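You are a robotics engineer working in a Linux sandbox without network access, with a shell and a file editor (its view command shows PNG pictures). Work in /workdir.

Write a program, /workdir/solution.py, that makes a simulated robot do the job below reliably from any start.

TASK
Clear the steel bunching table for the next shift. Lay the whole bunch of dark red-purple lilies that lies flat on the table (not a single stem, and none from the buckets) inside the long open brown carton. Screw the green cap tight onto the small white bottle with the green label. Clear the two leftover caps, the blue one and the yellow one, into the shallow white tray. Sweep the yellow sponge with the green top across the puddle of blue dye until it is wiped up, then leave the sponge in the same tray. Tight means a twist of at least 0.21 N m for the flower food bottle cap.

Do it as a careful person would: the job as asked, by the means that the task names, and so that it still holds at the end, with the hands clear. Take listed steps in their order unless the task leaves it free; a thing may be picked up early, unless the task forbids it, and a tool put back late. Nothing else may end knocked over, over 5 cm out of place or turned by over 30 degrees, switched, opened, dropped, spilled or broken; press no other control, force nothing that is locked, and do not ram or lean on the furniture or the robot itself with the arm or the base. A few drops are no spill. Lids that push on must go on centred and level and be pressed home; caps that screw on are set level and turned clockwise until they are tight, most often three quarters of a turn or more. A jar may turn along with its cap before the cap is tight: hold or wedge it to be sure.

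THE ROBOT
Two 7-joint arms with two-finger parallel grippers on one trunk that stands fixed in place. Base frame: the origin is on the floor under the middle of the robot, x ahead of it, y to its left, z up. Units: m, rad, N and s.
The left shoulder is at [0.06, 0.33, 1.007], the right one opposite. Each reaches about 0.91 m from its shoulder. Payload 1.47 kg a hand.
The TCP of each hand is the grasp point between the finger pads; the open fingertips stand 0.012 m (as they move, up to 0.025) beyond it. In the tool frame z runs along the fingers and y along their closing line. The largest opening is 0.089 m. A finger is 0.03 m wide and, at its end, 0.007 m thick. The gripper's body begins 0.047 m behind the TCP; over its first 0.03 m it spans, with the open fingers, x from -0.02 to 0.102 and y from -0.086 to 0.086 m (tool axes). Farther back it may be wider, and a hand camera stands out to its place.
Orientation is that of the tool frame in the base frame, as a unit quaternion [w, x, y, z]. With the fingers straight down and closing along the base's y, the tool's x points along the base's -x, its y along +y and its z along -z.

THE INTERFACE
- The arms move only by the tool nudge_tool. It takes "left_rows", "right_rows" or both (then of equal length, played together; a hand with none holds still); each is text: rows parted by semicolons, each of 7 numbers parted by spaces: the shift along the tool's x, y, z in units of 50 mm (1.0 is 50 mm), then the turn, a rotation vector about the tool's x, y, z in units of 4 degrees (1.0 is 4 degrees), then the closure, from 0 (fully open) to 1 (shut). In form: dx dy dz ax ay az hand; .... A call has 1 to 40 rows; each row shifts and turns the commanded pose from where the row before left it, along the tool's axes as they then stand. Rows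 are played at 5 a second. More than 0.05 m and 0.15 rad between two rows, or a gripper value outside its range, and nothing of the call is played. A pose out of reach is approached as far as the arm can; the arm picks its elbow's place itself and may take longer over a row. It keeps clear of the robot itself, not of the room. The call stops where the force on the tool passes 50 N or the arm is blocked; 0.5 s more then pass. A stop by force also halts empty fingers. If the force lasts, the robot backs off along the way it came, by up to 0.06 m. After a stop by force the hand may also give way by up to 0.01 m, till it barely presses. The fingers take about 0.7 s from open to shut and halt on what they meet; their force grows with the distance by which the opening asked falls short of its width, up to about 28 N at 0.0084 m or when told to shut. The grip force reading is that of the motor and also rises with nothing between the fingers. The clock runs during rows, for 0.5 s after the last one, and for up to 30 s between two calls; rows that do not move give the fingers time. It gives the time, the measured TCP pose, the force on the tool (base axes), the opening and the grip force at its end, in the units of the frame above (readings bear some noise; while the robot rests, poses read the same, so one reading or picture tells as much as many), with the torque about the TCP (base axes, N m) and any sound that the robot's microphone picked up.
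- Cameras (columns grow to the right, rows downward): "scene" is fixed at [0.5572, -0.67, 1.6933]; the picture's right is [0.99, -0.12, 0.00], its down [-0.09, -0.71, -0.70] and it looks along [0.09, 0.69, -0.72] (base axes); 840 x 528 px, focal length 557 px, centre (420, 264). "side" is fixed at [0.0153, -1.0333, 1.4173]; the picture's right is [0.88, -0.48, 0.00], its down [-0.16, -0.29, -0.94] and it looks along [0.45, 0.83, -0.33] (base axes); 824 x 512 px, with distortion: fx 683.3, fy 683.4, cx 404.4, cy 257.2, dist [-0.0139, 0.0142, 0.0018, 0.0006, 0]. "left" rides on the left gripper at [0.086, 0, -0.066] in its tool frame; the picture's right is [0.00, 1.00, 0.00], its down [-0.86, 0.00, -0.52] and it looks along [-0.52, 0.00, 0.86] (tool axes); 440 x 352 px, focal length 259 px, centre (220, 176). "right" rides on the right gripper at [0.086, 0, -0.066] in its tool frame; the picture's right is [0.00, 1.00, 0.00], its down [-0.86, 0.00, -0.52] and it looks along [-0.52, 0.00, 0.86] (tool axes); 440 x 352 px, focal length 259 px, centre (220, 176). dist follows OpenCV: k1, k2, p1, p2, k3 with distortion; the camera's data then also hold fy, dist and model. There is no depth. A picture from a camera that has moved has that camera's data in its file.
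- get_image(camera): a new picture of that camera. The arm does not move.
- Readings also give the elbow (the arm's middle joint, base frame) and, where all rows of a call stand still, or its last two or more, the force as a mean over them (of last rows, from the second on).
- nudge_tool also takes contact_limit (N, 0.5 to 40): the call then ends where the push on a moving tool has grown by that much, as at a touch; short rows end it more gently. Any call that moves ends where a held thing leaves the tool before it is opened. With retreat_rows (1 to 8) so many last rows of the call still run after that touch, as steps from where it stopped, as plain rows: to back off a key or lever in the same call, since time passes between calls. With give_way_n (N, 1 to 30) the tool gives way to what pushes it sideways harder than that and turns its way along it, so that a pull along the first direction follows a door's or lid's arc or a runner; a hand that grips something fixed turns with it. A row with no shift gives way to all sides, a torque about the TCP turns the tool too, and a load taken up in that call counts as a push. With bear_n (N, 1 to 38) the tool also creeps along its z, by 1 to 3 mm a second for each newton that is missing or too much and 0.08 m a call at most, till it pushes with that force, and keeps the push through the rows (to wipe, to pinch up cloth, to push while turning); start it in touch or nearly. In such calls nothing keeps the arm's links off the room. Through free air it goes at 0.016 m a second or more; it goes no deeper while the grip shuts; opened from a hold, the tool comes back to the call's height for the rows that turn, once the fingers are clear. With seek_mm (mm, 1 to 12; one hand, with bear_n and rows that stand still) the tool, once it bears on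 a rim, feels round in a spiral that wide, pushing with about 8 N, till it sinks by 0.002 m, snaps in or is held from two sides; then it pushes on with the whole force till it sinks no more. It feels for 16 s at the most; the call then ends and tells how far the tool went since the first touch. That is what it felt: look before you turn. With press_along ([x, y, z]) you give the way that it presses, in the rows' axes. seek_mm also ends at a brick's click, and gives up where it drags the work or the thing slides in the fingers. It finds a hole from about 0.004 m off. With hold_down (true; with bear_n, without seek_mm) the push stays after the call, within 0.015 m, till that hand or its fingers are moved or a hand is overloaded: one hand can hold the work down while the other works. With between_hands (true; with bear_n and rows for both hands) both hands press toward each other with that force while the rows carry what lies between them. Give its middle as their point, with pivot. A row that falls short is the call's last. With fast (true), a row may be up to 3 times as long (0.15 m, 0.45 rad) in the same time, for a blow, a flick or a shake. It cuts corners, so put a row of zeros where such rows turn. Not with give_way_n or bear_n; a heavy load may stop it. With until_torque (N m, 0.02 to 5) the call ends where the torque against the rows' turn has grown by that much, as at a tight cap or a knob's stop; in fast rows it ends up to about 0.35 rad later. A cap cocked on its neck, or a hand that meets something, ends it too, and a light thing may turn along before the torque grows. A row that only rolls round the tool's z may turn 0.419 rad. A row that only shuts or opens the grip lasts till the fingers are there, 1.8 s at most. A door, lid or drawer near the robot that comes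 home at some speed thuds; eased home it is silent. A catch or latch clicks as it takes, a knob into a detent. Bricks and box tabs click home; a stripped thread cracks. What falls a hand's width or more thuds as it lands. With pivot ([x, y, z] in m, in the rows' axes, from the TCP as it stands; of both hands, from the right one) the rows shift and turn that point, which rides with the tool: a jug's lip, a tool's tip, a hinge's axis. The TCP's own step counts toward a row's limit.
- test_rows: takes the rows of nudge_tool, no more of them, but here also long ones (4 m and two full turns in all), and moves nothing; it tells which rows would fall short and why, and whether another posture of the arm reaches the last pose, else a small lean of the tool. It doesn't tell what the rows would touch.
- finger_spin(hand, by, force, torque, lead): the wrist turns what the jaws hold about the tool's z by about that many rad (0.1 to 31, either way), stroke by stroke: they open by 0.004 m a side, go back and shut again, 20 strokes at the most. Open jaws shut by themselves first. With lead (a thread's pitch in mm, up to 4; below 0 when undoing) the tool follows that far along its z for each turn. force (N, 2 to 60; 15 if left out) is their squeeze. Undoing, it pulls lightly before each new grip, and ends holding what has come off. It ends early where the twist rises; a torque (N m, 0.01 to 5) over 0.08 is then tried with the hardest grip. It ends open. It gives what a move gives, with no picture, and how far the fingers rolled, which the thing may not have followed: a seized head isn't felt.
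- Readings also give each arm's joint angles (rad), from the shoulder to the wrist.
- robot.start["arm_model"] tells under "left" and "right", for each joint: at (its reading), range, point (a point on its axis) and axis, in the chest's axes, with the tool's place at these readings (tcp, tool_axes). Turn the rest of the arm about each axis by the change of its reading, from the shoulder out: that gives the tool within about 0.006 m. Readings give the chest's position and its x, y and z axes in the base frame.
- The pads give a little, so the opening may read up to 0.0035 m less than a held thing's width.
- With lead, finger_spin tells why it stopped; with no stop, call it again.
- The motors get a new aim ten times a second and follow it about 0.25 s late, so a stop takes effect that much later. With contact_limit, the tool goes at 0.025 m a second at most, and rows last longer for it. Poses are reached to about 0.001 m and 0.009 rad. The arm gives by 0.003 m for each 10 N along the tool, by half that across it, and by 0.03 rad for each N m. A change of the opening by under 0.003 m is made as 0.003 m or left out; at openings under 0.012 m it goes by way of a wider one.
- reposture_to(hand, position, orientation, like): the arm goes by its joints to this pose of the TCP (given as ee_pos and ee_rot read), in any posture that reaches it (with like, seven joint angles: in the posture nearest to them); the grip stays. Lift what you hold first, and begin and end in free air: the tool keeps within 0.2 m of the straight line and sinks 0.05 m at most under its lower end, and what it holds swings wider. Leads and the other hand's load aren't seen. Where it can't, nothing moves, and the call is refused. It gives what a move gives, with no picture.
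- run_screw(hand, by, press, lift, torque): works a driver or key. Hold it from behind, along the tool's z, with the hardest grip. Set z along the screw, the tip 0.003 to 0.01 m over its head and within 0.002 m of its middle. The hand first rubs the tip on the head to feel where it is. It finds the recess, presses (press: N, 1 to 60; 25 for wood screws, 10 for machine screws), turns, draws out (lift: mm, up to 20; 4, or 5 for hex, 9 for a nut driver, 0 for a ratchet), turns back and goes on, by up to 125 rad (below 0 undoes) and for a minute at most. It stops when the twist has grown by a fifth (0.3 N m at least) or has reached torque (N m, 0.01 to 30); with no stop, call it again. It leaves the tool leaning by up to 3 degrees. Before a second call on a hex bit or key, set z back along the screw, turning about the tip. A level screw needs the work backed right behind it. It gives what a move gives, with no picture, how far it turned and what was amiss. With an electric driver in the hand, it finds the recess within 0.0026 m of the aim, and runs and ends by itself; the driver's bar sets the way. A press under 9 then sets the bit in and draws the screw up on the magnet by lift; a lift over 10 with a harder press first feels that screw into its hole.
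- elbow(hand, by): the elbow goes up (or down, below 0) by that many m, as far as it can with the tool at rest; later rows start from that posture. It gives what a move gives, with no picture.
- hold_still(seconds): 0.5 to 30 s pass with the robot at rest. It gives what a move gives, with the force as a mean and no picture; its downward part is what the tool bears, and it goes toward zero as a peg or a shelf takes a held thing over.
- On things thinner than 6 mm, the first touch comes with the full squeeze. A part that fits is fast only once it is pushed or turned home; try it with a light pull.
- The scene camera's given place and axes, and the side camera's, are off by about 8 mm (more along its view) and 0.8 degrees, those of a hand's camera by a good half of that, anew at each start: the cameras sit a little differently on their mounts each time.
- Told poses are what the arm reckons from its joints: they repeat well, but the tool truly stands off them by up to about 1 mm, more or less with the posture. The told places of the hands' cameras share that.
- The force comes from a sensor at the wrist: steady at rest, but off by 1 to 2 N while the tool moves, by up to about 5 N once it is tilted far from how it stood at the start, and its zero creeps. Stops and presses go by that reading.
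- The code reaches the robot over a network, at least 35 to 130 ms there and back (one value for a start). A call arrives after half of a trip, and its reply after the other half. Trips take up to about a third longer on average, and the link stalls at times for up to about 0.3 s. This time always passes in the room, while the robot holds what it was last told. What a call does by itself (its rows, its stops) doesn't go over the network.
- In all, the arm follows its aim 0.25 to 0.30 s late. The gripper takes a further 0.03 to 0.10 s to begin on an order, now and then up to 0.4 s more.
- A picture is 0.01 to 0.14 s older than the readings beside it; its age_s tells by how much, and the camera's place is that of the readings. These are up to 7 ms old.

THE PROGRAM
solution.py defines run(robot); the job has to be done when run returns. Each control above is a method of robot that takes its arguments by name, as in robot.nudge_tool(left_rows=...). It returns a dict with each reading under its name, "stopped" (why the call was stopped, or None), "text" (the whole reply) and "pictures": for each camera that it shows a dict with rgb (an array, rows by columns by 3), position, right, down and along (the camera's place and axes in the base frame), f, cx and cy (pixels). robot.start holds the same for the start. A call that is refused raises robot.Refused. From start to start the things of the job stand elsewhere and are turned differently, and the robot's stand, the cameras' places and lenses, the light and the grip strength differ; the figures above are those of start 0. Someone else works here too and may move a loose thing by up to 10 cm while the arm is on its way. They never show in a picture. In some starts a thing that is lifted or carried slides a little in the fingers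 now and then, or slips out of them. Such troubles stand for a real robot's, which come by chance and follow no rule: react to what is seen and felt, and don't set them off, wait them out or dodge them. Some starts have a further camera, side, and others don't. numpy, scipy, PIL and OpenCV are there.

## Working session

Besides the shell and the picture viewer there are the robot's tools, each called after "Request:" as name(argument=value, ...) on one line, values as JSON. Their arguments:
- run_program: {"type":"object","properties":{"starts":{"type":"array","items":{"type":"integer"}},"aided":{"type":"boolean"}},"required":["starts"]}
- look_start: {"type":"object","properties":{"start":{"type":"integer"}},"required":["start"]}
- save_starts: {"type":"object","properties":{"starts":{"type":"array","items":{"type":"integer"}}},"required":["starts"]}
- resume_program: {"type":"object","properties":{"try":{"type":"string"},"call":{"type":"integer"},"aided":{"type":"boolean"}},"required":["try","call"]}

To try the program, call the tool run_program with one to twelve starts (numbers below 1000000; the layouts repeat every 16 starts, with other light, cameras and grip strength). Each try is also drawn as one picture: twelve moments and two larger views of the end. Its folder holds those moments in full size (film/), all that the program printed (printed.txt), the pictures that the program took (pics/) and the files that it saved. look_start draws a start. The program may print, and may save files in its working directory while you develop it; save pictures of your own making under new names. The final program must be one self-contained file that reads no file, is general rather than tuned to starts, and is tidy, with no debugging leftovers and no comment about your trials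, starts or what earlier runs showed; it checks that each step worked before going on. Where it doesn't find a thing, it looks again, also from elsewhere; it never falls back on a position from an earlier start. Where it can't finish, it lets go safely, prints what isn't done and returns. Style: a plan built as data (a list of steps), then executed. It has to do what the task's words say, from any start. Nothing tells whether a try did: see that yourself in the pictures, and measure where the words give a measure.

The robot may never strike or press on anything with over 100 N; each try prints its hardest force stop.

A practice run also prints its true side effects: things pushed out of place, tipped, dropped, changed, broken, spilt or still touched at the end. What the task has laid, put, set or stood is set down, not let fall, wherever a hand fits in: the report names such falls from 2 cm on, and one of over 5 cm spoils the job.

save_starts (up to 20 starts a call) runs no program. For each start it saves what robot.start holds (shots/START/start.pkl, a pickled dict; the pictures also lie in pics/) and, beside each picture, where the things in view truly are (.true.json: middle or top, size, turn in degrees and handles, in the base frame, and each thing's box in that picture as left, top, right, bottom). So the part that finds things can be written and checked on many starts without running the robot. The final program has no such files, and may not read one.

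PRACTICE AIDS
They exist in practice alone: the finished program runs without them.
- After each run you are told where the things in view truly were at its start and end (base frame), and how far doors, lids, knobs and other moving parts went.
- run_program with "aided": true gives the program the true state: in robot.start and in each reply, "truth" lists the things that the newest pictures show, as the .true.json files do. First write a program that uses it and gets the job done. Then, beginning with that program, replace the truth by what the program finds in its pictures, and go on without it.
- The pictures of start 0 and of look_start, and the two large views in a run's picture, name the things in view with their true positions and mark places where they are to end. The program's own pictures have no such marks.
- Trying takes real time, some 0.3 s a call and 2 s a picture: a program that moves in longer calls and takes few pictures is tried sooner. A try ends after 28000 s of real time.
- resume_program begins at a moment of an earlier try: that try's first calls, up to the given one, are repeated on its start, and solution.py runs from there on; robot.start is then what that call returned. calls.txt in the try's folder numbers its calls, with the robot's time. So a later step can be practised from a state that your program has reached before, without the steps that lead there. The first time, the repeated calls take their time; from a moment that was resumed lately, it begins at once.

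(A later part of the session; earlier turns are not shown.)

```bash
cd /workdir && cat src/10_head.py src/30_vision.py
```

```text
"""Clears the bunching table: lilies into the carton, the green cap onto the bottle,
the spare caps into the tray, the dye wiped up and the sponge left in the tray.

Things are found with the two hand cameras, whose mounts are calibrated on the way.
Grasps and paths are chosen against a simple model of the hands and the table.
The job itself is the list PLAN at the end of the file.
"""
from dataclasses import dataclass
from itertools import product

import cv2
import numpy as np
from scipy.ndimage import gaussian_filter1d
from scipy.optimize import least_squares, minimize
from scipy.sparse.csgraph import dijkstra
from scipy.spatial.transform import Rotation

# Sizes of the things, in m.
CAP_RADIUS, CAP_HEIGHT = 0.019, 0.016
BOTTLE_RADIUS, BOTTLE_HEIGHT = 0.034, 0.168
MOUTH_RADIUS, COLLAR_RADIUS, COLLAR_HEIGHT = 0.0148, 0.0175, 0.150
CAPPED_HEIGHT = 0.174
CARTON_SIZE = np.array([0.66, 0.22, 0.125])
TRAY_SIZE = np.array([0.22, 0.16, 0.035])
SPONGE_SIZE = np.array([0.092, 0.063, 0.032])
WALL = 0.004                # of the carton and the tray, and their floors
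BUNCH_LENGTH = 0.545
BUNCH_BALANCE = 0.24        # from the cut ends to the balance point
BUNCH_SLOPE = 0.10          # a lying bunch rises toward its blooms
STEMS_HEIGHT = 0.038        # of the stems' middle at the balance point

UP = np.array([0.0, 0.0, 1.0])


class StepFailed(Exception):
    """A step did not work; the message says why."""


# ---------------------------------------------------------------- geometry

def turn(vector):
    return Rotation.from_rotvec(vector).as_matrix()


def turn_vector(matrix):
    return Rotation.from_matrix(matrix).as_rotvec()


def norm(vector):
    return np.linalg.norm(vector, axis=-1)


def unit(vector):
    return vector / norm(vector)[..., None]


def wrap(angle, period=2 * np.pi):
    return (angle + period / 2) % period - period / 2


def level(angle):
    """The horizontal unit vector (or vectors) with that heading."""
    return np.stack([np.cos(angle), np.sin(angle), np.zeros_like(angle)], axis=-1)


def heading(vector):
    return float(np.arctan2(vector[1], vector[0]))


def at_height(point, z):
    return np.array([point[0], point[1], z])


def angles(first, last, step):
    """From first to last degrees, in rad."""
    return np.radians(np.arange(first, last + 1e-6, step))


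# A pose is [x, y, z, spin, lean x, lean y]: the fingers point down with the tool's x at the
# heading spin, and are then swung out by the lean's length (rad) in the lean's direction.

def axes_of(poses):
    x = level(poses[..., 3])
    down = np.broadcast_to(-UP, x.shape)
    swing = np.stack([poses[..., 5], -poses[..., 4], np.zeros_like(poses[..., 4])], axis=-1)
    return turn(swing) @ np.stack([x, np.cross(down, x), down], axis=-1)


def pose_of(position, axes):
    z = axes[:, 2]
    lean = np.arccos(np.clip(-z[2], -1, 1)) * level(heading(z))
    return np.array([*position, heading(turn(np.cross(UP, lean)) @ axes[:, 0]), *lean[:2]])


def pose_at(point, spin, tilt=0.0, offset=(0, 0, 0), toward=None):
    """The pose that has point at that offset in the tool frame; it leans along spin unless told."""
    pose = np.array([*point, spin, *(tilt * level(spin if toward is None else toward)[:2])])
    return shifted(pose, -axes_of(pose) @ offset)


def swung(pose, pivot, angle):
    """The pose, turned about the vertical through pivot."""
    spin = turn(angle * UP)
    return np.array([*(pivot + spin @ (pose[:3] - pivot)), pose[3] + angle, *(spin[:2, :2] @ pose[4:])])


def shifted(poses, shift):
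    return poses + np.concatenate([shift, np.zeros_like(shift)], axis=-1)


def raised(poses, height):
    return shifted(poses, height * UP)


def travel(change):
    """The size of a change of pose, with turns counted by the way of the hand's outer parts."""
    return np.maximum(norm(change[..., :3]), 0.25 * (abs(change[..., 3]) + norm(change[..., 4:])))


def path_through(poses, step):
    """Poses at most a step apart along the straight legs between these, without the first."""
    return np.concatenate([np.linspace(a, b, int(travel(b - a) / step) + 2)[1:]
                           for a, b in zip(poses, poses[1:])])


@dataclass
class Thing:
    """Where a thing is: the middle of its top (the balance point of the bunch) and its heading."""
    at: np.ndarray
    yaw: float = 0.0

    def local(self, points):
        return (points - self.at) @ turn(self.yaw * UP)

    def place(self, offsets):
        return self.at + np.asarray(offsets) @ turn(self.yaw * UP).T


# ---------------------------------------------------------------- seeing

# Hue from, hue to (OpenCV's 0 to 180), least saturation, least value.
COLOURS = {
    "green": (54, 84, 80, 45),
    "blue": (100, 120, 110, 55),
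    "yellow": (20, 31, 150, 110),
    "brown": (11, 21, 75, 70),
    "stem": (30, 56, 100, 25),
    "bloom": (160, 186, 130, 30),
    "dye": (96, 120, 38, 40),
}
SEARCH_X, SEARCH_Y = (0.25, 1.2), (-0.75, 0.75)


class View:
    """One picture of a hand camera, with the place from which it was taken."""

    def __init__(self, side, picture, fingers, mount):
        self.side = side
        self.f, self.centre = picture["f"], np.array([picture["cx"], picture["cy"]]) - 0.5
        self.told_at = np.array(picture["position"], float)
        self.told_axes = np.column_stack([picture[k] for k in ("right", "down", "along")])
        self.remount(mount)
        self.rgb = self.balanced(np.ascontiguousarray(picture["rgb"], np.uint8))
        smooth = cv2.GaussianBlur(self.rgb, (0, 0), 0.7)
        self.grey = smooth.mean(axis=2)
        self.hsv = cv2.cvtColor(smooth.clip(0, 255).astype(np.uint8), cv2.COLOR_RGB2HSV)
        self.free = np.ones(self.grey.shape, np.uint8)
        for ball in fingers:
            radius = self.f * (ball[3] + 0.007) / ((ball[:3] - self.at) @ self.axes[:, 2])
            cv2.circle(self.free, [int(v) for v in self.pixel(ball[:3])], int(radius), 0, -1)

    @staticmethod
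    def balanced(rgb):
        """Takes the colour cast out, judging by the grey and white parts of the picture."""
        hsv = cv2.cvtColor(rgb, cv2.COLOR_RGB2HSV)
        neutral = rgb[(hsv[..., 1] < 75) & (hsv[..., 2] > 70) & (hsv[..., 2] < 250)].astype(float)
        cast = np.median(neutral / neutral.mean(1, keepdims=True), 0) if len(neutral) > 500 else 1
        return (rgb / cast).astype(np.float32)

    def remount(self, mount):
        """Corrects the camera's told place by a shift and a turn in its own axes."""
        self.at = self.told_at + self.told_axes @ mount[:3]
        self.axes = self.told_axes @ turn(mount[3:])

    def pixel(self, points):
        seen = (points - self.at) @ self.axes
        return self.centre + self.f * seen[..., :2] / np.maximum(seen[..., 2:], 1e-3)

    def on_level(self, pixels, z):
        """Where the rays through these pixels meet the height z."""
        flat = (np.asarray(pixels, float) - self.centre) / self.f
        rays = flat @ self.axes[:, :2].T + self.axes[:, 2]
        return self.at + rays * ((z - self.at[2]) / np.minimum(rays[..., 2], -1e-3))[..., None]

    def sample(self, image, points):
        """The image's values at a 2D array of points in the room; zero outside the picture."""
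        uv = self.pixel(points).clip(-9, 9999).astype(np.float32)
        return cv2.remap(image.astype(np.float32), uv[..., 0], uv[..., 1], cv2.INTER_LINEAR)

    def shows(self, points):
        return self.sample(self.free, np.atleast_2d(points)[None])[0] > 0.99

    def grain(self, point):
        """The size of a pixel at that point."""
        return (point - self.at) @ self.axes[:, 2] / self.f

    def mask(self, colour):
        low, high, saturation, value = COLOURS[colour]
        hue, s, v = np.moveaxis(self.hsv.astype(int), 2, 0)
        return (((hue - low) % 180 <= high - low) & (s >= saturation) & (v >= value)) * self.free

    def edges(self, points, normals, span, image=None):
        """How far along each normal the strongest edge lies, and its strength.

        With a one-channel image, only edges where it rises along the normal count."""
        steps = np.linspace(-span, span, 41)
        lines = points[:, None] + steps[None, :, None] * normals[:, None]
        per_pixel = self.grain(points.mean(0)) / (steps[1] - steps[0])
        values = self.sample(self.rgb if image is None else image, lines)
        slope = gaussian_filter1d(values, max(0.6 * per_pixel, 0.7), axis=1, order=1, mode="nearest")
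        slope = norm(slope) if image is None else slope
        peak = slope.argmax(1)
        near = abs(np.arange(len(steps)) - peak[:, None]) <= max(1.5 * per_pixel, 1)
        weight = np.maximum(slope - 0.7 * slope.max(1, keepdims=True), 0) * near + 1e-9
        usable = (self.sample(self.free, lines).min(1) > 0.99) & (peak > 2) & (peak < len(steps) - 3)
        return weight @ steps / weight.sum(1), slope.max(1).clip(0) * per_pixel * usable


def disc(size):
    return cv2.getStructuringElement(cv2.MORPH_ELLIPSE, (size, size))


def blobs(mask, opening=3):
    """The outlines of a mask's patches in pixels, largest first."""
    mask = cv2.morphologyEx(mask, cv2.MORPH_OPEN, disc(opening))
    outlines = cv2.findContours(mask, cv2.RETR_EXTERNAL, cv2.CHAIN_APPROX_NONE)[0]
    return [c[:, 0] for c in sorted(outlines, key=cv2.contourArea, reverse=True) if len(c) > 12]


def bounding_box(points):
    """The middle, the long and short side, the heading and the filled share of a level outline."""
    flat = (1000 * points[:, :2]).astype(np.float32)
    middle, (a, b), angle = cv2.minAreaRect(flat)
    return (at_height(np.divide(middle, 1000), points[0, 2]), max(a, b) / 1000, min(a, b) / 1000,
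            np.radians(angle if a > b else angle + 90), cv2.contourArea(flat) / max(a * b, 1))


def robust_fit(terms, values, weights, tolerance):
    """Linear least squares that discounts outliers; also gives the share of rows that agree."""
    trust = weights
    for scale in (4, 2, 1, 1):
        answer = np.linalg.lstsq(terms * trust[:, None], values * trust, rcond=1e-3)[0]
        miss = (terms @ answer - values) / tolerance
        trust = weights / (1 + (miss / scale) ** 2)
    return answer, np.mean((abs(miss) < 1.5) & (weights > 0.3))


def fit_circle(view, centre, radius, image=None, arc=np.pi):
    """Fits a level circle to the picture's edges, using the arc that faces away from the camera."""
    normals = level(heading(centre - view.at) + np.linspace(-arc, arc, 48))
    share = 0.0
    for span in (0.003, 0.0015, 0.0015):
        grain = view.grain(centre)
        offsets, strength = view.edges(centre + radius * normals, normals, span + 2 * grain, image)
        terms = np.column_stack([normals[:, :2], np.ones(len(normals))])
        step, share = robust_fit(terms, offsets, np.minimum(strength / 12, 1), 0.4 * grain + 1e-4)
        centre, radius = centre + [step[0], step[1], 0], radius + step[2]
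    return centre, radius, share


def fit_rectangle(views, thing, size, spans):
    """Fits a level rectangle of a known size to the edges in several pictures."""
    along = np.linspace(-0.44, 0.44, 30)
    sides = [(np.array(n), np.array(t)) for n, t in (((1, 0, 0), (0, 1, 0)), ((0, 1, 0), (1, 0, 0)))]
    outline = np.array([(s * n / 2 + a * t) * size for n, t in sides for s in (1, -1) for a in along])
    facing = np.array([s * n for n, _ in sides for s in (1, -1) for _ in along], float)
    terms = np.tile(np.column_stack([facing[:, :2], np.cross(outline, facing)[:, 2] / size[0]]),
                    (len(views), 1))
    for span in spans:
        normals = facing @ turn(thing.yaw * UP).T
        offsets, strength = np.hstack([v.edges(thing.place(outline), normals, span) for v in views])
        step, _ = robust_fit(terms, offsets, np.minimum(strength / 8, 1), 0.002)
        thing = Thing(thing.place([step[0], step[1], 0]), thing.yaw + step[2] / size[0])
    return thing


def level_map(views, z, evidence, cell):
    """Evidence from the pictures, laid onto a map of the height z and averaged."""
    x, y = np.meshgrid(np.arange(*SEARCH_X, cell), np.arange(*SEARCH_Y, cell))
    points = np.dstack([x, y, np.full_like(x, z)])
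    total = sum(view.sample(evidence(view) * view.free, points) for view in views)
    count = sum(view.sample(view.free, points) for view in views)
    return points, total / np.maximum(count, 1)


def outline_score(chart, outline, cell):
    """For each cell of a map, the mean evidence along an outline drawn round it."""
    reach = int(norm(outline).max() / cell) + 2
    kernel = np.zeros((2 * reach + 1,) * 2, np.uint8)
    corners = np.round(16 * (outline[:, :2] / cell + reach)).astype(np.int32)
    cv2.polylines(kernel, [corners], True, 255, 1, cv2.LINE_AA, 4)
    return cv2.filter2D(chart, -1, kernel / np.float32(kernel.sum()), borderType=cv2.BORDER_CONSTANT)


def find_rim(views, z, size, edges, lining, yaws):
    """The rectangle at the height z with the most edges along it and lining inside, and its score."""
    points, edge_chart = level_map(views, z, edges, 0.0015)
    points, edge_chart = points[::2, ::2], cv2.GaussianBlur(edge_chart, (0, 0), 1)[::2, ::2]
    lining_chart = level_map(views, z, lining, 0.0015)[1][::2, ::2]
    corners = np.array([(1, 1, 0), (-1, 1, 0), (-1, -1, 0), (1, -1, 0)]) / 2
    best = (0.0, None)
    for yaw in yaws:
        score = outline_score(edge_chart, corners * (size - WALL) @ turn(yaw * UP).T, 0.003)
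        score *= outline_score(lining_chart, corners * (size - 0.03) @ turn(yaw * UP).T, 0.003) > 0.6
        if score.max() > best[0]:
            best = (score.max(), Thing(points.reshape(-1, 3)[score.argmax()], yaw))
    return best


def white_lines(view):
    ridge = cv2.morphologyEx(view.grey, cv2.MORPH_TOPHAT, disc(9))
    return np.clip(8 * ridge / (view.grey + 20) - 0.15, 0, 1) * (view.hsv[..., 1] < 45) * (view.grey > 100)


def brown_edges(view):
    slope = np.hypot(*np.gradient(view.grey))
    return np.clip(30 * slope / (view.grey + 20) - 0.2, 0, 1) * cv2.dilate(view.mask("brown"), disc(5))


def greenness(view):
    red, green, blue = np.moveaxis(cv2.GaussianBlur(view.rgb, (0, 0), 0.7), 2, 0)
    return np.maximum(green - np.maximum(red, blue), 0)


def green_lines(view):
    ridge = cv2.morphologyEx(greenness(view), cv2.MORPH_TOPHAT, disc(15))
    return cv2.dilate(np.clip(ridge / 14 - 0.3, 0, 1), disc(3))


def whiteness(view):
    return view.rgb.min(axis=2)


def find_tray(views, table):
    score, tray = find_rim(views, table + TRAY_SIZE[2], TRAY_SIZE, white_lines,
                           lambda view: view.hsv[..., 1] < 60, angles(-90, 88, 2))
    return tray if score > 0.3 else None


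def find_carton(views, table):
    score, carton = find_rim(views, table + CARTON_SIZE[2], CARTON_SIZE, brown_edges,
                             lambda view: view.mask("brown"), angles(50, 130, 1))
    return fit_rectangle(views, carton, CARTON_SIZE, (0.009, 0.006)) if score > 0.3 else None


def find_sponge(view, z):
    """The sponge, by its green top at the height z."""
    for outline in blobs(view.mask("green"), 5):
        middle, long, short, yaw, filled = bounding_box(view.on_level(outline, z))
        if abs(long - SPONGE_SIZE[0]) < 0.014 and abs(short - SPONGE_SIZE[1]) < 0.011 and filled > 0.8:
            return fit_rectangle([view], Thing(middle, yaw), SPONGE_SIZE, (0.005,))
    return None


def round_patches(view, colour, z):
    """Guesses for the middle of a cap's top: the far ends of patches that are as wide as a cap."""
    cell = 0.002
    points, chart = level_map([view], z, lambda v: cv2.morphologyEx(v.mask(colour), cv2.MORPH_CLOSE, disc(5)), cell)
    depth = cell * cv2.distanceTransform(np.uint8(chart > 0.5), cv2.DIST_L2, cv2.DIST_MASK_PRECISE)
    peaks = (depth >= cv2.dilate(depth, disc(9))) & (abs(depth - CAP_RADIUS) < 0.005)
    steps = np.arange(0, 0.04, 0.0005)
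    for column, row in cv2.connectedComponentsWithStats(np.uint8(peaks))[3][1:].astype(int):
        middle = points[row, column]
        away = level(heading(middle - view.at))
        inside = view.sample(view.mask(colour), (middle + steps[:, None] * away)[None])[0] > 0.5
        yield middle + away * (steps[np.argmin(inside | (steps < 0.014))] - CAP_RADIUS)


def find_cap(view, colour, z, expected=()):
    """A cap that lies flat with its top at about the height z."""
    best = (0.6, None)
    guesses = [at_height(point, z) for point in expected] + list(round_patches(view, colour, z))
    for guess, image in product(guesses, (None, 255 - view.hsv[..., 1])):
        centre, radius, share = fit_circle(view, guess, CAP_RADIUS, image, arc=1.75)
        filled = view.sample(view.mask(colour), (centre + 0.8 * CAP_RADIUS * level(angles(0, 345, 15)))[None]).mean()
        share *= 1 if image is None else 0.8
        if abs(radius - CAP_RADIUS) < 0.003 and filled > 0.7 and share > best[0]:
            best = (share, Thing(centre))
    return best[1]


def find_held_cap(view, expected):
    """The top of the green cap between the fingers, by the stretch of its edge that they leave free."""
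    away = heading(expected - view.at)
    arc, green = level(away + angles(-60, 60, 4)), greenness(view)
    centres = expected + np.array([(x, y, 0) for x, y in product(np.linspace(-0.012, 0.012, 81), repeat=2)])
    inner, outer = (view.sample(green, centres[:, None] + arc * (CAP_RADIUS + r)) for r in (-0.0007, 0.0007))
    best = (inner - outer).mean(1).argmax()
    return centres[best] if np.mean(outer[best] < 0.7 * inner[best]) > 0.5 else None


def find_bottle(view, table):
    """The open bottle, by the white rim round its darker mouth, over the green collar."""
    ring, cell = level(angles(0, 350, 10)), 0.0015
    points, white = level_map([view], table + BOTTLE_HEIGHT, whiteness, cell)
    collars = level_map([view], table + COLLAR_HEIGHT, green_lines, cell)[1]
    rim, inside = (outline_score(white, ring * (MOUTH_RADIUS + r), cell) for r in (0.001, -0.004))
    collar = cv2.dilate(outline_score(collars, ring * COLLAR_RADIUS, cell), disc(3))
    score = (rim - inside) / (rim + 40) * collar
    if score.max() < 0.07:
        return None
    shifts = np.array([(x, y, 0) for x, y in product(np.linspace(-0.003, 0.003, 25), repeat=2)])
    centres = points.reshape(-1, 3)[score.argmax()] + shifts
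    rim, inside = (view.sample(whiteness(view), centres[:, None] + ring * (MOUTH_RADIUS + r))
                   for r in (0.0008, -0.0008))
    best = np.sqrt((rim - inside).clip(0) / (rim + 40)).mean(1).argmax()
    return Thing(centres[best]) if np.mean(rim[best] > inside[best] + 2) > 0.75 else None


def find_bunch(view, z):
    """The lying bunch whose balance point is at the height z, headed toward its blooms."""
    blooms = view.mask("bloom")
    plant = view.mask("stem") | blooms
    count, labels = cv2.connectedComponents(cv2.dilate(plant, disc(9)))
    for label in sorted(range(1, count), key=lambda k: -np.sum(labels == k))[:5]:
        rows, columns = np.nonzero((labels == label) & (plant > 0))
        pixels, red = np.column_stack([columns, rows]), blooms[rows, columns] > 0
        if red.sum() < 200 or (~red).sum() < 800:
            continue
        points = view.on_level(pixels, z)
        bunch = Thing(points.mean(0), heading(points[red].mean(0) - points[~red].mean(0)))
        for _ in range(4):
            along, across, _ = bunch.local(points).T
            end = np.percentile(along, 0.1)
            stems = (along > end + 0.01) & (along < end + BUNCH_BALANCE + 0.02)
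            if stems.sum() < 50:
                break
            slope, side = np.polyfit(along[stems] - end - BUNCH_BALANCE, across[stems], 1)
            bunch = Thing(bunch.place([end + BUNCH_BALANCE, side, 0]), bunch.yaw + np.arctan(slope))
            points = view.on_level(pixels, z + BUNCH_SLOPE * bunch.local(points)[:, 0].clip(-0.3, 0.3))
        else:
            along, across, _ = bunch.local(points).T
            if -0.03 < np.ptp(along) - BUNCH_LENGTH < 0.08 and 0.004 < across[stems].std() < 0.012:
                return bunch
    return None


def stems_offset(view, bunch, first, last):
    """How far to the side of their expected line the stems lie, along that stretch of it."""
    along, across = np.meshgrid(np.linspace(first, last, 30), np.linspace(-0.05, 0.05, 101))
    points = bunch.place(np.dstack([along, across, BUNCH_SLOPE * along]))
    stems = across[view.sample(view.mask("stem"), points) > 0.5]
    return np.median(stems) if len(stems) > 200 and stems.std() < 0.014 else None


def coloured_points(view, colour, z):
    rows, columns = np.nonzero(cv2.morphologyEx(view.mask(colour), cv2.MORPH_OPEN, disc(3)))
    return view.on_level(np.column_stack([columns, rows]), z)


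def calibrate(sightings, table):
    """Solves for the hand cameras' mounts and the table's height from sightings of the caps.

    A sighting is (view, colour, pixel). Gives the mounts, the height and the usual miss."""
    sides = ("left", "right")
    colours = sorted({colour for _, colour, _ in sightings})
    guesses = [np.median([view.on_level(pixel, table + CAP_HEIGHT)[:2]
                          for view, seen, pixel in sightings if seen == colour], 0)
               for colour in colours]
    spread = np.tile([0.003, 0.003, 0.005, 0.006, 0.006, 0.006], 2)

    def misses(values):
        errors = []
        for view, colour, pixel in sightings:
            view.remount(values[:12].reshape(2, 6)[sides.index(view.side)])
            top = at_height(values[13:].reshape(-1, 2)[colours.index(colour)], values[12] + CAP_HEIGHT)
            errors.append((view.pixel(top) - pixel) / 0.5)
        return np.concatenate(errors + [values[:12] / spread])

    values = np.concatenate([np.zeros(12), [table], *guesses])
    for loss in ("soft_l1", "cauchy"):
        values = least_squares(misses, values, loss=loss, f_scale=2.0, x_scale=0.005).x
    return dict(zip(sides, values[:12].reshape(2, 6))), values[12], np.median(abs(misses(values)[:-12])) / 2
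```

```bash
cd /workdir && cat src/40_motion.py src/50_job.py
```

```text
# ---------------------------------------------------------------- clearance

OPEN = 0.089
FULL_STRETCH = 0.649        # from the shoulder to the wrist
WRIST_BACK, WRIST_ASIDE = 0.247, 0.076
SPIN_LIMIT = np.radians(125)
REST_POSTURE = [0.0, -0.8, 0.0, 2.2, 0.0, 1.1, 0.0]
CAMERA_AT, CAMERA_CLEAR_RAY = np.array([0.086, 0, -0.066]), np.array([-0.34, 0, 0.94])


def fingertip(width):
    """How far the fingertips stand beyond the TCP at that opening."""
    return np.sqrt(0.055 ** 2 - (width / 2 - 0.009) ** 2) - 0.030


def finger_balls(width):
    """The fingers as balls [x, y, z, radius] in the tool frame."""
    y, z = width / 2, fingertip(width)
    one = [(x, y + r, z - back, r)
           for back, r, xs in ((0.004, 0.004, (-0.012, 0, 0.012)), (0.014, 0.004, (-0.012, 0.012)),
                               (0.024, 0.005, (-0.011, 0, 0.011)), (0.036, 0.008, (-0.008, 0.008)))
           for x in xs]
    one += [(0, y + 0.014, z - 0.050, 0.015), (0, y + 0.026, z - 0.061, 0.015)]
    return np.concatenate([one, np.multiply(one, (1, -1, 1, 1))])


def hand_balls(width):
    """The whole hand, with its camera, as balls in the tool frame."""
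    side = [(0, width / 4 + 0.03, fingertip(width) / 2 - 0.076, 0.016), (0, 0.028, -0.067, 0.022),
            (0, 0.025, -0.090, 0.028), (0, 0.018, -0.115, 0.033), (0, 0.008, -0.140, 0.038),
            (0, 0.012, -0.165, 0.038), (-0.042, 0.008, -0.095, 0.016), (-0.042, 0.008, -0.11, 0.016)]
    middle = [(0, 0, -0.067, 0.022), (0, 0, -0.2, 0.04), (0, 0, -0.24, 0.048),
              (0.092, 0, -0.076, 0.019), (0.07, 0, -0.098, 0.012), (0.05, 0, -0.117, 0.012)]
    return np.concatenate([finger_balls(width), side, np.multiply(side, (1, -1, 1, 1)), middle])


@dataclass
class Block:
    """An upright prism with a rounded rectangle for its plan; if hollow, only its walls."""
    top: Thing
    half: tuple = (0.0, 0.0)
    rounding: float = 0.0
    height: float = 2.0
    hollow: bool = False

    def plan_distance(self, points):
        beyond = abs(self.top.local(points)[..., :2]) - self.half
        outside = norm(np.maximum(beyond, 0)) + np.minimum(beyond.max(-1), 0) - self.rounding
        return abs(outside + WALL / 2) - WALL / 2 if self.hollow else outside

    def distance(self, points):
        aside = self.plan_distance(points)
        above = abs(points[..., 2] - self.top.at[2] + self.height / 2) - self.height / 2
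        return np.hypot(aside.clip(0), above.clip(0)) + np.maximum(aside, above).clip(None, 0)


def gaps(blocks, centres, radii):
    """The distance of each ball from the nearest block."""
    return np.min([block.distance(centres) for block in blocks], axis=0) - radii


def cheapest_chain(costs, is_free):
    """The cheapest chain of nodes from the first to the last over free links, or None."""
    checked, last = set(), len(costs) - 1
    for _ in range(500):
        totals, onward = dijkstra(costs, indices=last, return_predecessors=True)
        if np.isinf(totals[0]):
            break
        chain = [0]
        while chain[-1] != last:
            chain.append(onward[chain[-1]])
        links = set(zip(chain, chain[1:])) - checked
        blocked = [link for link in links if not is_free(*link)]
        if not blocked:
            return chain
        checked |= links
        for a, b in blocked:
            costs[a, b] = costs[b, a] = np.inf
    return None


# ---------------------------------------------------------------- moving

class Arm:
    """One arm with its hand and camera."""

    def __init__(self, job, side):
        self.job, self.side = job, side
        self.sign = 1 if side == "left" else -1
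        start = job.robot.start
        self.shoulder = np.add(start["chest position"], start["arm_model"][side]["point"][0])
        self.asked_width = OPEN
        self.holding = None             # the name of what it carries
        self.load = np.zeros((0, 4))    # and that thing as balls in the tool frame
        self.taken_at = None
        self.mount = np.zeros(6)
        self.rest = pose_at(self.shoulder + [0.34, 0.12 * self.sign, 0.21], 0.0, np.radians(38))

    def read(self, name):
        return np.array(self.job.readings[f"{self.side}_{name}"], float)

    @property
    def pose(self):
        w, x, y, z = self.read("ee_rot")
        return self.unwound(pose_of(self.read("ee_pos"), Rotation.from_quat([x, y, z, w]).as_matrix()))

    @property
    def other(self):
        return self.job.right if self.side == "left" else self.job.left

    def bearing(self, points):
        return np.arctan2(points[..., 1] - self.shoulder[1], points[..., 0] - self.shoulder[0])

    def twist(self, poses):
        """The spin, counted from the direction in which the arm reaches."""
        return wrap(poses[..., 3] - self.bearing(poses))

    def unwound(self, poses):
        """The same poses, with the spin on the turn that the last joint can follow."""
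        poses = np.array(poses, float)
        poses[..., 3] = self.bearing(poses) + self.twist(poses)
        return poses

    def wrist(self, poses):
        z = axes_of(poses)[..., 2]
        behind = poses[..., :3] - WRIST_BACK * z
        out = behind - self.shoulder
        return behind - WRIST_ASIDE * unit(out - z * np.sum(out * z, axis=-1, keepdims=True))

    def slack(self, poses):
        """How far the arm is from being stretched straight."""
        return FULL_STRETCH - norm(self.wrist(poses) - self.shoulder)

    def within_reach(self, poses, slack=0.02):
        """The poses, drawn toward the shoulder at their height as far as needed."""
        for _ in range(3):
            inward = unit((self.shoulder - self.wrist(poses)) * (1, 1, 0))
            poses = shifted(poses, inward * np.maximum(slack - self.slack(poses), 0)[..., None])
        return poses

    def body(self, poses, width=None, load=None):
        """Centres and radii of balls for the hand, its load, the wrist and the forearm."""
        balls = np.concatenate([hand_balls(float(self.read("grip_width")) if width is None else width),
                                self.load if load is None else load])
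        poses = np.atleast_2d(poses)
        hand = poses[:, None, :3] + balls[:, :3] @ np.swapaxes(axes_of(poses), 1, 2)
        wrist = self.wrist(poses)[:, None]
        elbow = (wrist + self.shoulder) / 2 + 0.1 * UP
        forearm = wrist + (elbow - wrist) * np.array([[0.0], [0.25], [0.5]])
        return np.concatenate([hand, forearm], axis=1), np.append(balls[:, 3], [0.06] * 3)

    def clearance(self, poses, blocks, width=None, load=None):
        return gaps(blocks, *self.body(poses, width, load)).min(axis=1)

    def room_from_other(self, poses):
        (centres, radii), (others, other_radii) = self.body(poses), self.other.body(self.other.pose)
        return (norm(centres[:, :, None] - others) - radii[:, None] - other_radii).min((1, 2))

    def above(self, poses, height):
        return self.within_reach(raised(poses, height), 0.008)

    def ease(self, poses, blocks, width, heights=(0.03, 0.06), load=None):
        """How roomy and reachable the poses and the way down to them are; -inf where they won't do."""
        poses = np.atleast_2d(poses)
        stages = [poses] + [self.above(poses, height) for height in heights]
        room = np.min([self.clearance(stage, blocks, width, load) for stage in stages], axis=0)
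        slack, twist = self.slack(poses), abs(self.twist(poses))
        score = np.minimum(room, 0.02) + 0.4 * np.minimum(slack, 0.03) - 0.002 * twist ** 2
        return np.where((room > 0.004) & (slack > 0.005) & (twist < SPIN_LIMIT), score, -np.inf)

    def play(self, rows, **options):
        """Plays rows of shifts (m) and turns (rad) in the tool frame; gives why it stopped, if so."""
        closure = np.clip(1 - self.asked_width / OPEN, 0, 1)
        lines = [" ".join(f"{v:.5f}" for v in (*row[:3] / 0.05, *np.degrees(row[3:]) / 4, closure))
                 for row in rows]
        for first in range(0, len(lines), 40):
            text = "; ".join(lines[first:first + 40])
            stopped = self.job.call("nudge_tool", **{f"{self.side}_rows": text}, **options)["stopped"]
            if stopped:
                return stopped
        return None

    def follow(self, poses, step=0.03, **options):
        """Goes through the poses in straight legs; gives why it stopped, if so."""
        here = self.pose
        path = np.vstack([here, path_through([here, *self.unwound(poses)], step)])
        axes = axes_of(path)
        shifts = np.einsum("nij,ni->nj", axes[:-1], np.diff(path[:, :3], axis=0))
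        return self.play(np.hstack([shifts, turn_vector(np.swapaxes(axes[:-1], 1, 2) @ axes[1:])]), **options)

    def move(self, *poses, step=0.03, **options):
        """As follow, where nothing should stop the hand."""
        stopped = self.follow(poses, step, **options)
        if stopped or norm(self.pose[:3] - poses[-1][:3]) > 0.008:
            raise StepFailed(f"the {self.side} hand did not get there: {stopped or 'it fell short'}")

    def route(self, goal, blocks, margin):
        """A short path to the goal that keeps the margin, but for near its ends; loads travel low."""
        ends = np.array([self.pose, self.unwound(goal)])
        room, slack = self.clearance(ends, blocks), self.slack(ends)

        def eased(poses, wanted, at_ends, rate):
            return np.minimum(wanted, (at_ends + rate * travel(poses[:, None] - ends)).min(1))

        def free(poses):
            return ((self.clearance(poses, blocks) > eased(poses, margin, room, 0.2) - 0.002)
                    & (abs(poses[:, 3] - self.bearing(poses)) < np.pi - 0.1) & (self.room_from_other(poses) > 0.01))

        def leg(start, end):
            path = path_through([start, end], 0.018 if self.holding else 0.028)
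            return self.within_reach(path, eased(path, 0.015, slack, 0.1))

        def chain_of(nodes, power):
            change = nodes[:, None] - nodes
            height = (nodes[:, None, 2] + nodes[:, 2]) / 2 - ends[:, 2].min()
            costs = (norm(change[..., :3]) + 0.1 * norm(change[..., 3:]) + 0.01) ** power
            chain = cheapest_chain(costs * (1 + 12 * bool(self.holding) * height),
                                   lambda a, b: free(leg(nodes[a], nodes[b])).all())
            return chain and nodes[chain]

        random = np.random.default_rng(0)
        for count in ((300, 900) if self.holding else (0, 300, 900)) if room[1] > -0.002 else ():
            shares = random.uniform(-0.3, 1.3, (count, 3)).clip(0, 1)[:, [0, 0, 1, 2, 2, 2]]
            detours = random.normal(size=(count, 6)) * random.uniform(-0.2, 1, (count, 1)).clip(0)
            nodes = ends[0] + shares * (ends[1] - ends[0]) + detours * [0.1, 0.1, 0, 0.5, 0.1, 0.1]
            nodes = self.within_reach(shifted(nodes, 0.25 * random.uniform(0, 1, (count, 1)) ** 2 * UP), 0.01)
            nodes = np.vstack([ends[0], nodes, ends[1]])
            nodes = chain_of(nodes[np.r_[True, free(nodes)[1:-1], True]], 1.5)
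            if nodes is not None:
                nodes = chain_of(nodes, 1.0)
                return np.concatenate([leg(start, end) for start, end in zip(nodes, nodes[1:])])
        raise StepFailed(f"there is no clear way for the {self.side} hand")

    def askew(self):
        """How far the first joint is turned away from the direction in which the arm reaches."""
        pose = self.pose
        return abs(self.read("joint angles")[0] + self.bearing((self.wrist(pose) + pose[:3]) / 2))

    def go(self, goal, margin=0.02, blocks=None):
        """Goes to a pose in free air, round whatever is in the way.

        An elbow that has sagged to one side is raised, or the first joint would run into its end."""
        if travel(self.unwound(goal) - self.pose) > 0.003:
            path = self.route(goal, blocks or self.job.blocks(), margin)
            for part in np.array_split(path, len(path) // 14 + 1):
                if self.askew() > 0.5:
                    self.job.call("elbow", hand=self.side, by=0.2)
                self.move(*part, step=0.035)

    def park(self):
        if not self.holding and travel(self.rest - self.pose) > 0.02:
            self.go(self.rest, margin=0.03)
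            if self.askew() > 1.7:
                self.job.call("reposture_to", hand=self.side, position=self.read("ee_pos").tolist(),
                              orientation=self.read("ee_rot").tolist(), like=REST_POSTURE)

    def grip(self, width):
        """Asks for an opening and gives the one that results."""
        self.asked_width = width
        self.play(np.zeros((2, 6)))
        return float(self.read("grip_width"))

    def take_up(self, name, balls):
        """Notes that the hand now carries a thing, given as balls in the base frame."""
        pose = self.pose
        self.holding, self.taken_at = name, pose
        self.load = np.column_stack([(balls[:, :3] - pose[:3]) @ axes_of(pose), balls[:, 3]])

    def load_middle(self):
        pose = self.pose
        return pose[:3] + axes_of(pose) @ self.load[:, :3].mean(0)

    def feels_load(self):
        return self.read("grip_width") > self.asked_width + 0.001

    def let_go(self, width):
        self.grip(width)
        self.holding, self.load = None, np.zeros((0, 4))

    def lower(self, pose, force=2.5, beyond=0.006):
        """Goes down to where the load should touch, and feels for it; gives the height still left."""
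        if not self.follow([raised(pose, 0.005)], contact_limit=force + 1.5):
            self.follow([raised(pose, -beyond)], step=0.0012, contact_limit=force)
        if not self.feels_load():
            raise StepFailed(f"the {self.holding} slipped out")
        return self.pose[2] - pose[2]

    def set_down(self, pose, width):
        if self.lower(pose) > 0.012:
            raise StepFailed(f"the {self.holding} met something on the way down")
        self.let_go(width)
        self.move(self.above(self.pose, 0.06))

    def look(self, past_fingers=True):
        """A new picture; the fingers are masked unless what they hold is to be seen."""
        picture = self.job.robot.get_image(camera=self.side)["pictures"][self.side]
        pose, fingers = self.pose, finger_balls(float(self.read("grip_width")))
        fingers[:, :3] = pose[:3] + fingers[:, :3] @ axes_of(pose).T
        return View(self.side, picture, fingers if past_fingers else [], self.mount)

    def viewpoint(self, target, distance, spin=0.0, tilt=np.radians(25), toward=None):
        """A pose within reach from which the camera sees the target clear of the fingers."""
        return self.within_reach(pose_at(target, spin, tilt, CAMERA_AT + distance * CAMERA_CLEAR_RAY, toward))



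# ---------------------------------------------------------------- the table

CAPS = ("green cap", "blue cap", "yellow cap")
SMALL_THINGS = CAPS + ("bottle", "sponge", "tray")
USUAL_TABLE_HEIGHT = 0.86   # where the calibration begins


def best_of(options, scores, trouble):
    if not len(options) or not np.isfinite(np.max(scores)):
        raise StepFailed(trouble)
    return options[int(np.argmax(scores))]


class Job:
    """The robot, and what it knows of the table."""

    def __init__(self, robot):
        self.robot, self.readings = robot, dict(robot.start)
        self.left, self.right = Arm(self, "left"), Arm(self, "right")
        self.table = USUAL_TABLE_HEIGHT
        self.things = {}
        self.buckets = []
        self.carton_drawn_by = 0.0
        self.bottle_capped = False
        self.cap_tight = False
        self.dye = None

    def call(self, control, **arguments):
        reply = getattr(self.robot, control)(**arguments)
        self.readings.update(reply)
        return reply

    def shapes(self, name):
        thing = self.things[name]
        if name == "bunch":
            return [Block(Thing(thing.place([-0.09, 0, 0.02]), thing.yaw), (0.15, 0), 0.016),
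                    Block(Thing(thing.place([0.18, 0, 0.09]), thing.yaw), (0.07, 0), 0.06)]
        if name == "bottle":
            return [Block(Thing(thing.at - 0.025 * UP), rounding=BOTTLE_RADIUS),
                    Block(Thing(thing.at + 0.01 * self.bottle_capped * UP), rounding=CAP_RADIUS)]
        if name in CAPS:
            return [Block(thing, rounding=CAP_RADIUS)]
        size = {"carton": CARTON_SIZE, "tray": TRAY_SIZE, "sponge": SPONGE_SIZE}[name]
        return [Block(thing, size[:2] / 2, hollow=name != "sponge")]

    def blocks(self, *without):
        """All that a hand must keep off, without the named things and those that are carried."""
        without += (self.left.holding, self.right.holding)
        blocks = [block for name in self.things if name not in without for block in self.shapes(name)]
        if "table" not in without:
            top = self.table + (0 if "bottle" in self.things else CAPPED_HEIGHT)
            blocks.append(Block(Thing(np.array([0.9, 0, top])), (0.6, 1.0)))
        return blocks + self.buckets

    def keep_off_buckets(self):
        """Marks the room beyond both ends of the carton, where the buckets with their flowers stand."""
        carton = self.things["carton"]
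        self.buckets = [Block(Thing(carton.place([0.6 * end, 0, top]), carton.yaw), half, 0.03, height)
                        for end in (1, -1)
                        for top, half, height in ((0.175, (0.165, 0.135), 0.4), (0.435, (0.215, 0.185), 0.28))]

    def in_tray(self, point):
        return "tray" in self.things and np.all(abs(self.things["tray"].local(point))[:2] < TRAY_SIZE[:2] / 2)

    def find(self, name, view):
        if name == "bunch":
            return find_bunch(view, self.table + STEMS_HEIGHT)
        if name == "tray":
            return find_tray([view], self.table)
        if name == "bottle":
            cap = self.bottle_capped and find_cap(view, "green", self.table + CAPPED_HEIGHT, [self.things[name].at])
            return Thing(at_height(cap.at, self.table + BOTTLE_HEIGHT)) if cap else find_bottle(view, self.table)
        for floor in (self.table, self.table + WALL):
            thing = (find_sponge(view, floor + SPONGE_SIZE[2]) if name == "sponge"
                     else find_cap(view, name.split()[0], floor + CAP_HEIGHT))
            if not thing or not self.in_tray(thing.at):
                break
        return thing

    def note(self, view, names=SMALL_THINGS):
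        """Notes where the named things are in this picture; gives the names of those that it shows."""
        found = {name: self.find(name, view) for name in names
                 if name not in (self.left.holding, self.right.holding)}
        self.things.update({name: thing for name, thing in found.items() if thing})
        return [name for name, thing in found.items() if thing]

    def look_from(self, arm, pose):
        arm.other.park()
        arm.go(pose)
        return arm.look()

    def overview(self, arm, y, x=0.52):
        return arm.within_reach(pose_at([x, y, self.table + 0.36], 0.0, np.radians(38)))

    def over_carton(self, arm, y):
        return arm.within_reach(pose_at([0.7, y + 0.1 * arm.sign, self.table + 0.34], 0.0, np.radians(42)))

    def see_carton(self, y=None):
        """Finds the carton from above, beginning where its middle is thought to be; gives the picture."""
        y = self.things["carton"].at[1] if y is None else y
        views = []
        for arm, aside in ((self.left, 0.0), (self.left, -0.1), (self.right, 0.0)):
            views.append(self.look_from(arm, self.over_carton(arm, y + aside)))
            carton = find_carton(views, self.table)
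            if carton:
                self.things["carton"] = carton
                return views[-1]
        raise StepFailed("the carton is not to be seen")

    def viewpoints(self, name):
        """Places from which to look for a thing, the likeliest first."""
        y = self.things[name].at[1] if name in self.things else 0.0
        if name == "bunch":
            return [(self.left, self.overview(self.left, at, x))
                    for at, x in ((y - 0.04, 0.44), (y + 0.08, 0.44), (y - 0.16, 0.48), (0.45, 0.42), (0.15, 0.55))]
        near = self.left if y > -0.03 or name in CAPS and y > -0.1 else self.right
        spots = ((np.clip(y, -0.35, 0.0), 0.52), (0.0, 0.62), (0.15, 0.52), (-0.15, 0.55), (0.0, 0.42))
        aslant = [(arm, pose_at(arm.rest[:3] + [0.05, -0.07 * arm.sign, 0], -0.8 * arm.sign, 1.0))
                  for arm in (near, near.other)]
        return [(arm, self.overview(arm, at, x)) for at, x in spots for arm in (near, near.other)] + aslant

    def locate(self, name):
        """Looks for a thing from one place after another, and notes the others on the way."""
        for arm, pose in self.viewpoints(name):
            in_the_way = arm.holding or arm.other.holding and arm.room_from_other(pose)[0] < 0.03
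            if not in_the_way and arm.clearance(pose, self.blocks())[0] > 0.02:
                if name in self.note(self.look_from(arm, pose), {name, *SMALL_THINGS}):
                    return self.things[name]
        raise StepFailed(f"the {name} is not to be seen")

    def has_moved(self, name, view, by):
        """Looks at a thing again. Gives whether it lies otherwise now, and None if it isn't in view."""
        before = self.things[name]
        if not self.note(view, [name]):
            return None
        now = self.things[name]
        return bool(norm((now.at - before.at)[:2]) + 0.03 * abs(wrap(now.yaw - before.yaw, np.pi)) > by)


def survey(job):
    """Finds everything, and calibrates the hand cameras on the caps."""
    job.right.park()
    job.left.park()
    views = [job.right.look(), job.left.look(), job.look_from(job.left, job.overview(job.left, 0.0))]
    job.note(views[-1])
    cardboard = coloured_points(views[-1], "brown", job.table + CARTON_SIZE[2])
    carton_views = [job.see_carton(np.median(cardboard[:, 1]) if len(cardboard) else 0.0)]
    job.keep_off_buckets()
    caps = np.mean([job.things[name].at for name in CAPS if name in job.things] or [job.locate(CAPS[0]).at], 0)
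    for arm in (job.left, job.right):
        ahead = arm.bearing(caps)
        for spin, tilt, toward in np.radians([(0, 45, 0), (-85, 22, -40), (0, 12, 0), (85, 22, 40)]):
            pose = arm.viewpoint(caps, 0.3, ahead + arm.sign * spin, tilt, ahead + arm.sign * toward)
            if arm.clearance(pose, job.blocks())[0] > 0.015:
                views.append(job.look_from(arm, pose))
    carton_views.append(job.look_from(job.right, job.over_carton(job.right, job.things["carton"].at[1])))
    views += carton_views + [job.look_from(job.right, job.overview(job.right, -0.12))]

    sightings = [(view, colour, view.pixel(cap.at)) for view, colour in product(views, ("green", "blue", "yellow"))
                 if (cap := find_cap(view, colour, job.table + CAP_HEIGHT))]
    mounts, table, miss = calibrate(sightings, job.table)
    if len(sightings) < 12 or miss > 0.8:
        raise StepFailed("the pictures of the caps do not agree")
    job.table, job.left.mount, job.right.mount = table, mounts["left"], mounts["right"]
    for view in views:
        view.remount(mounts[view.side])
        job.note(view, SMALL_THINGS + ("bunch",))
    job.things["carton"] = find_carton(carton_views, job.table) or job.things["carton"]
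    job.keep_off_buckets()
```

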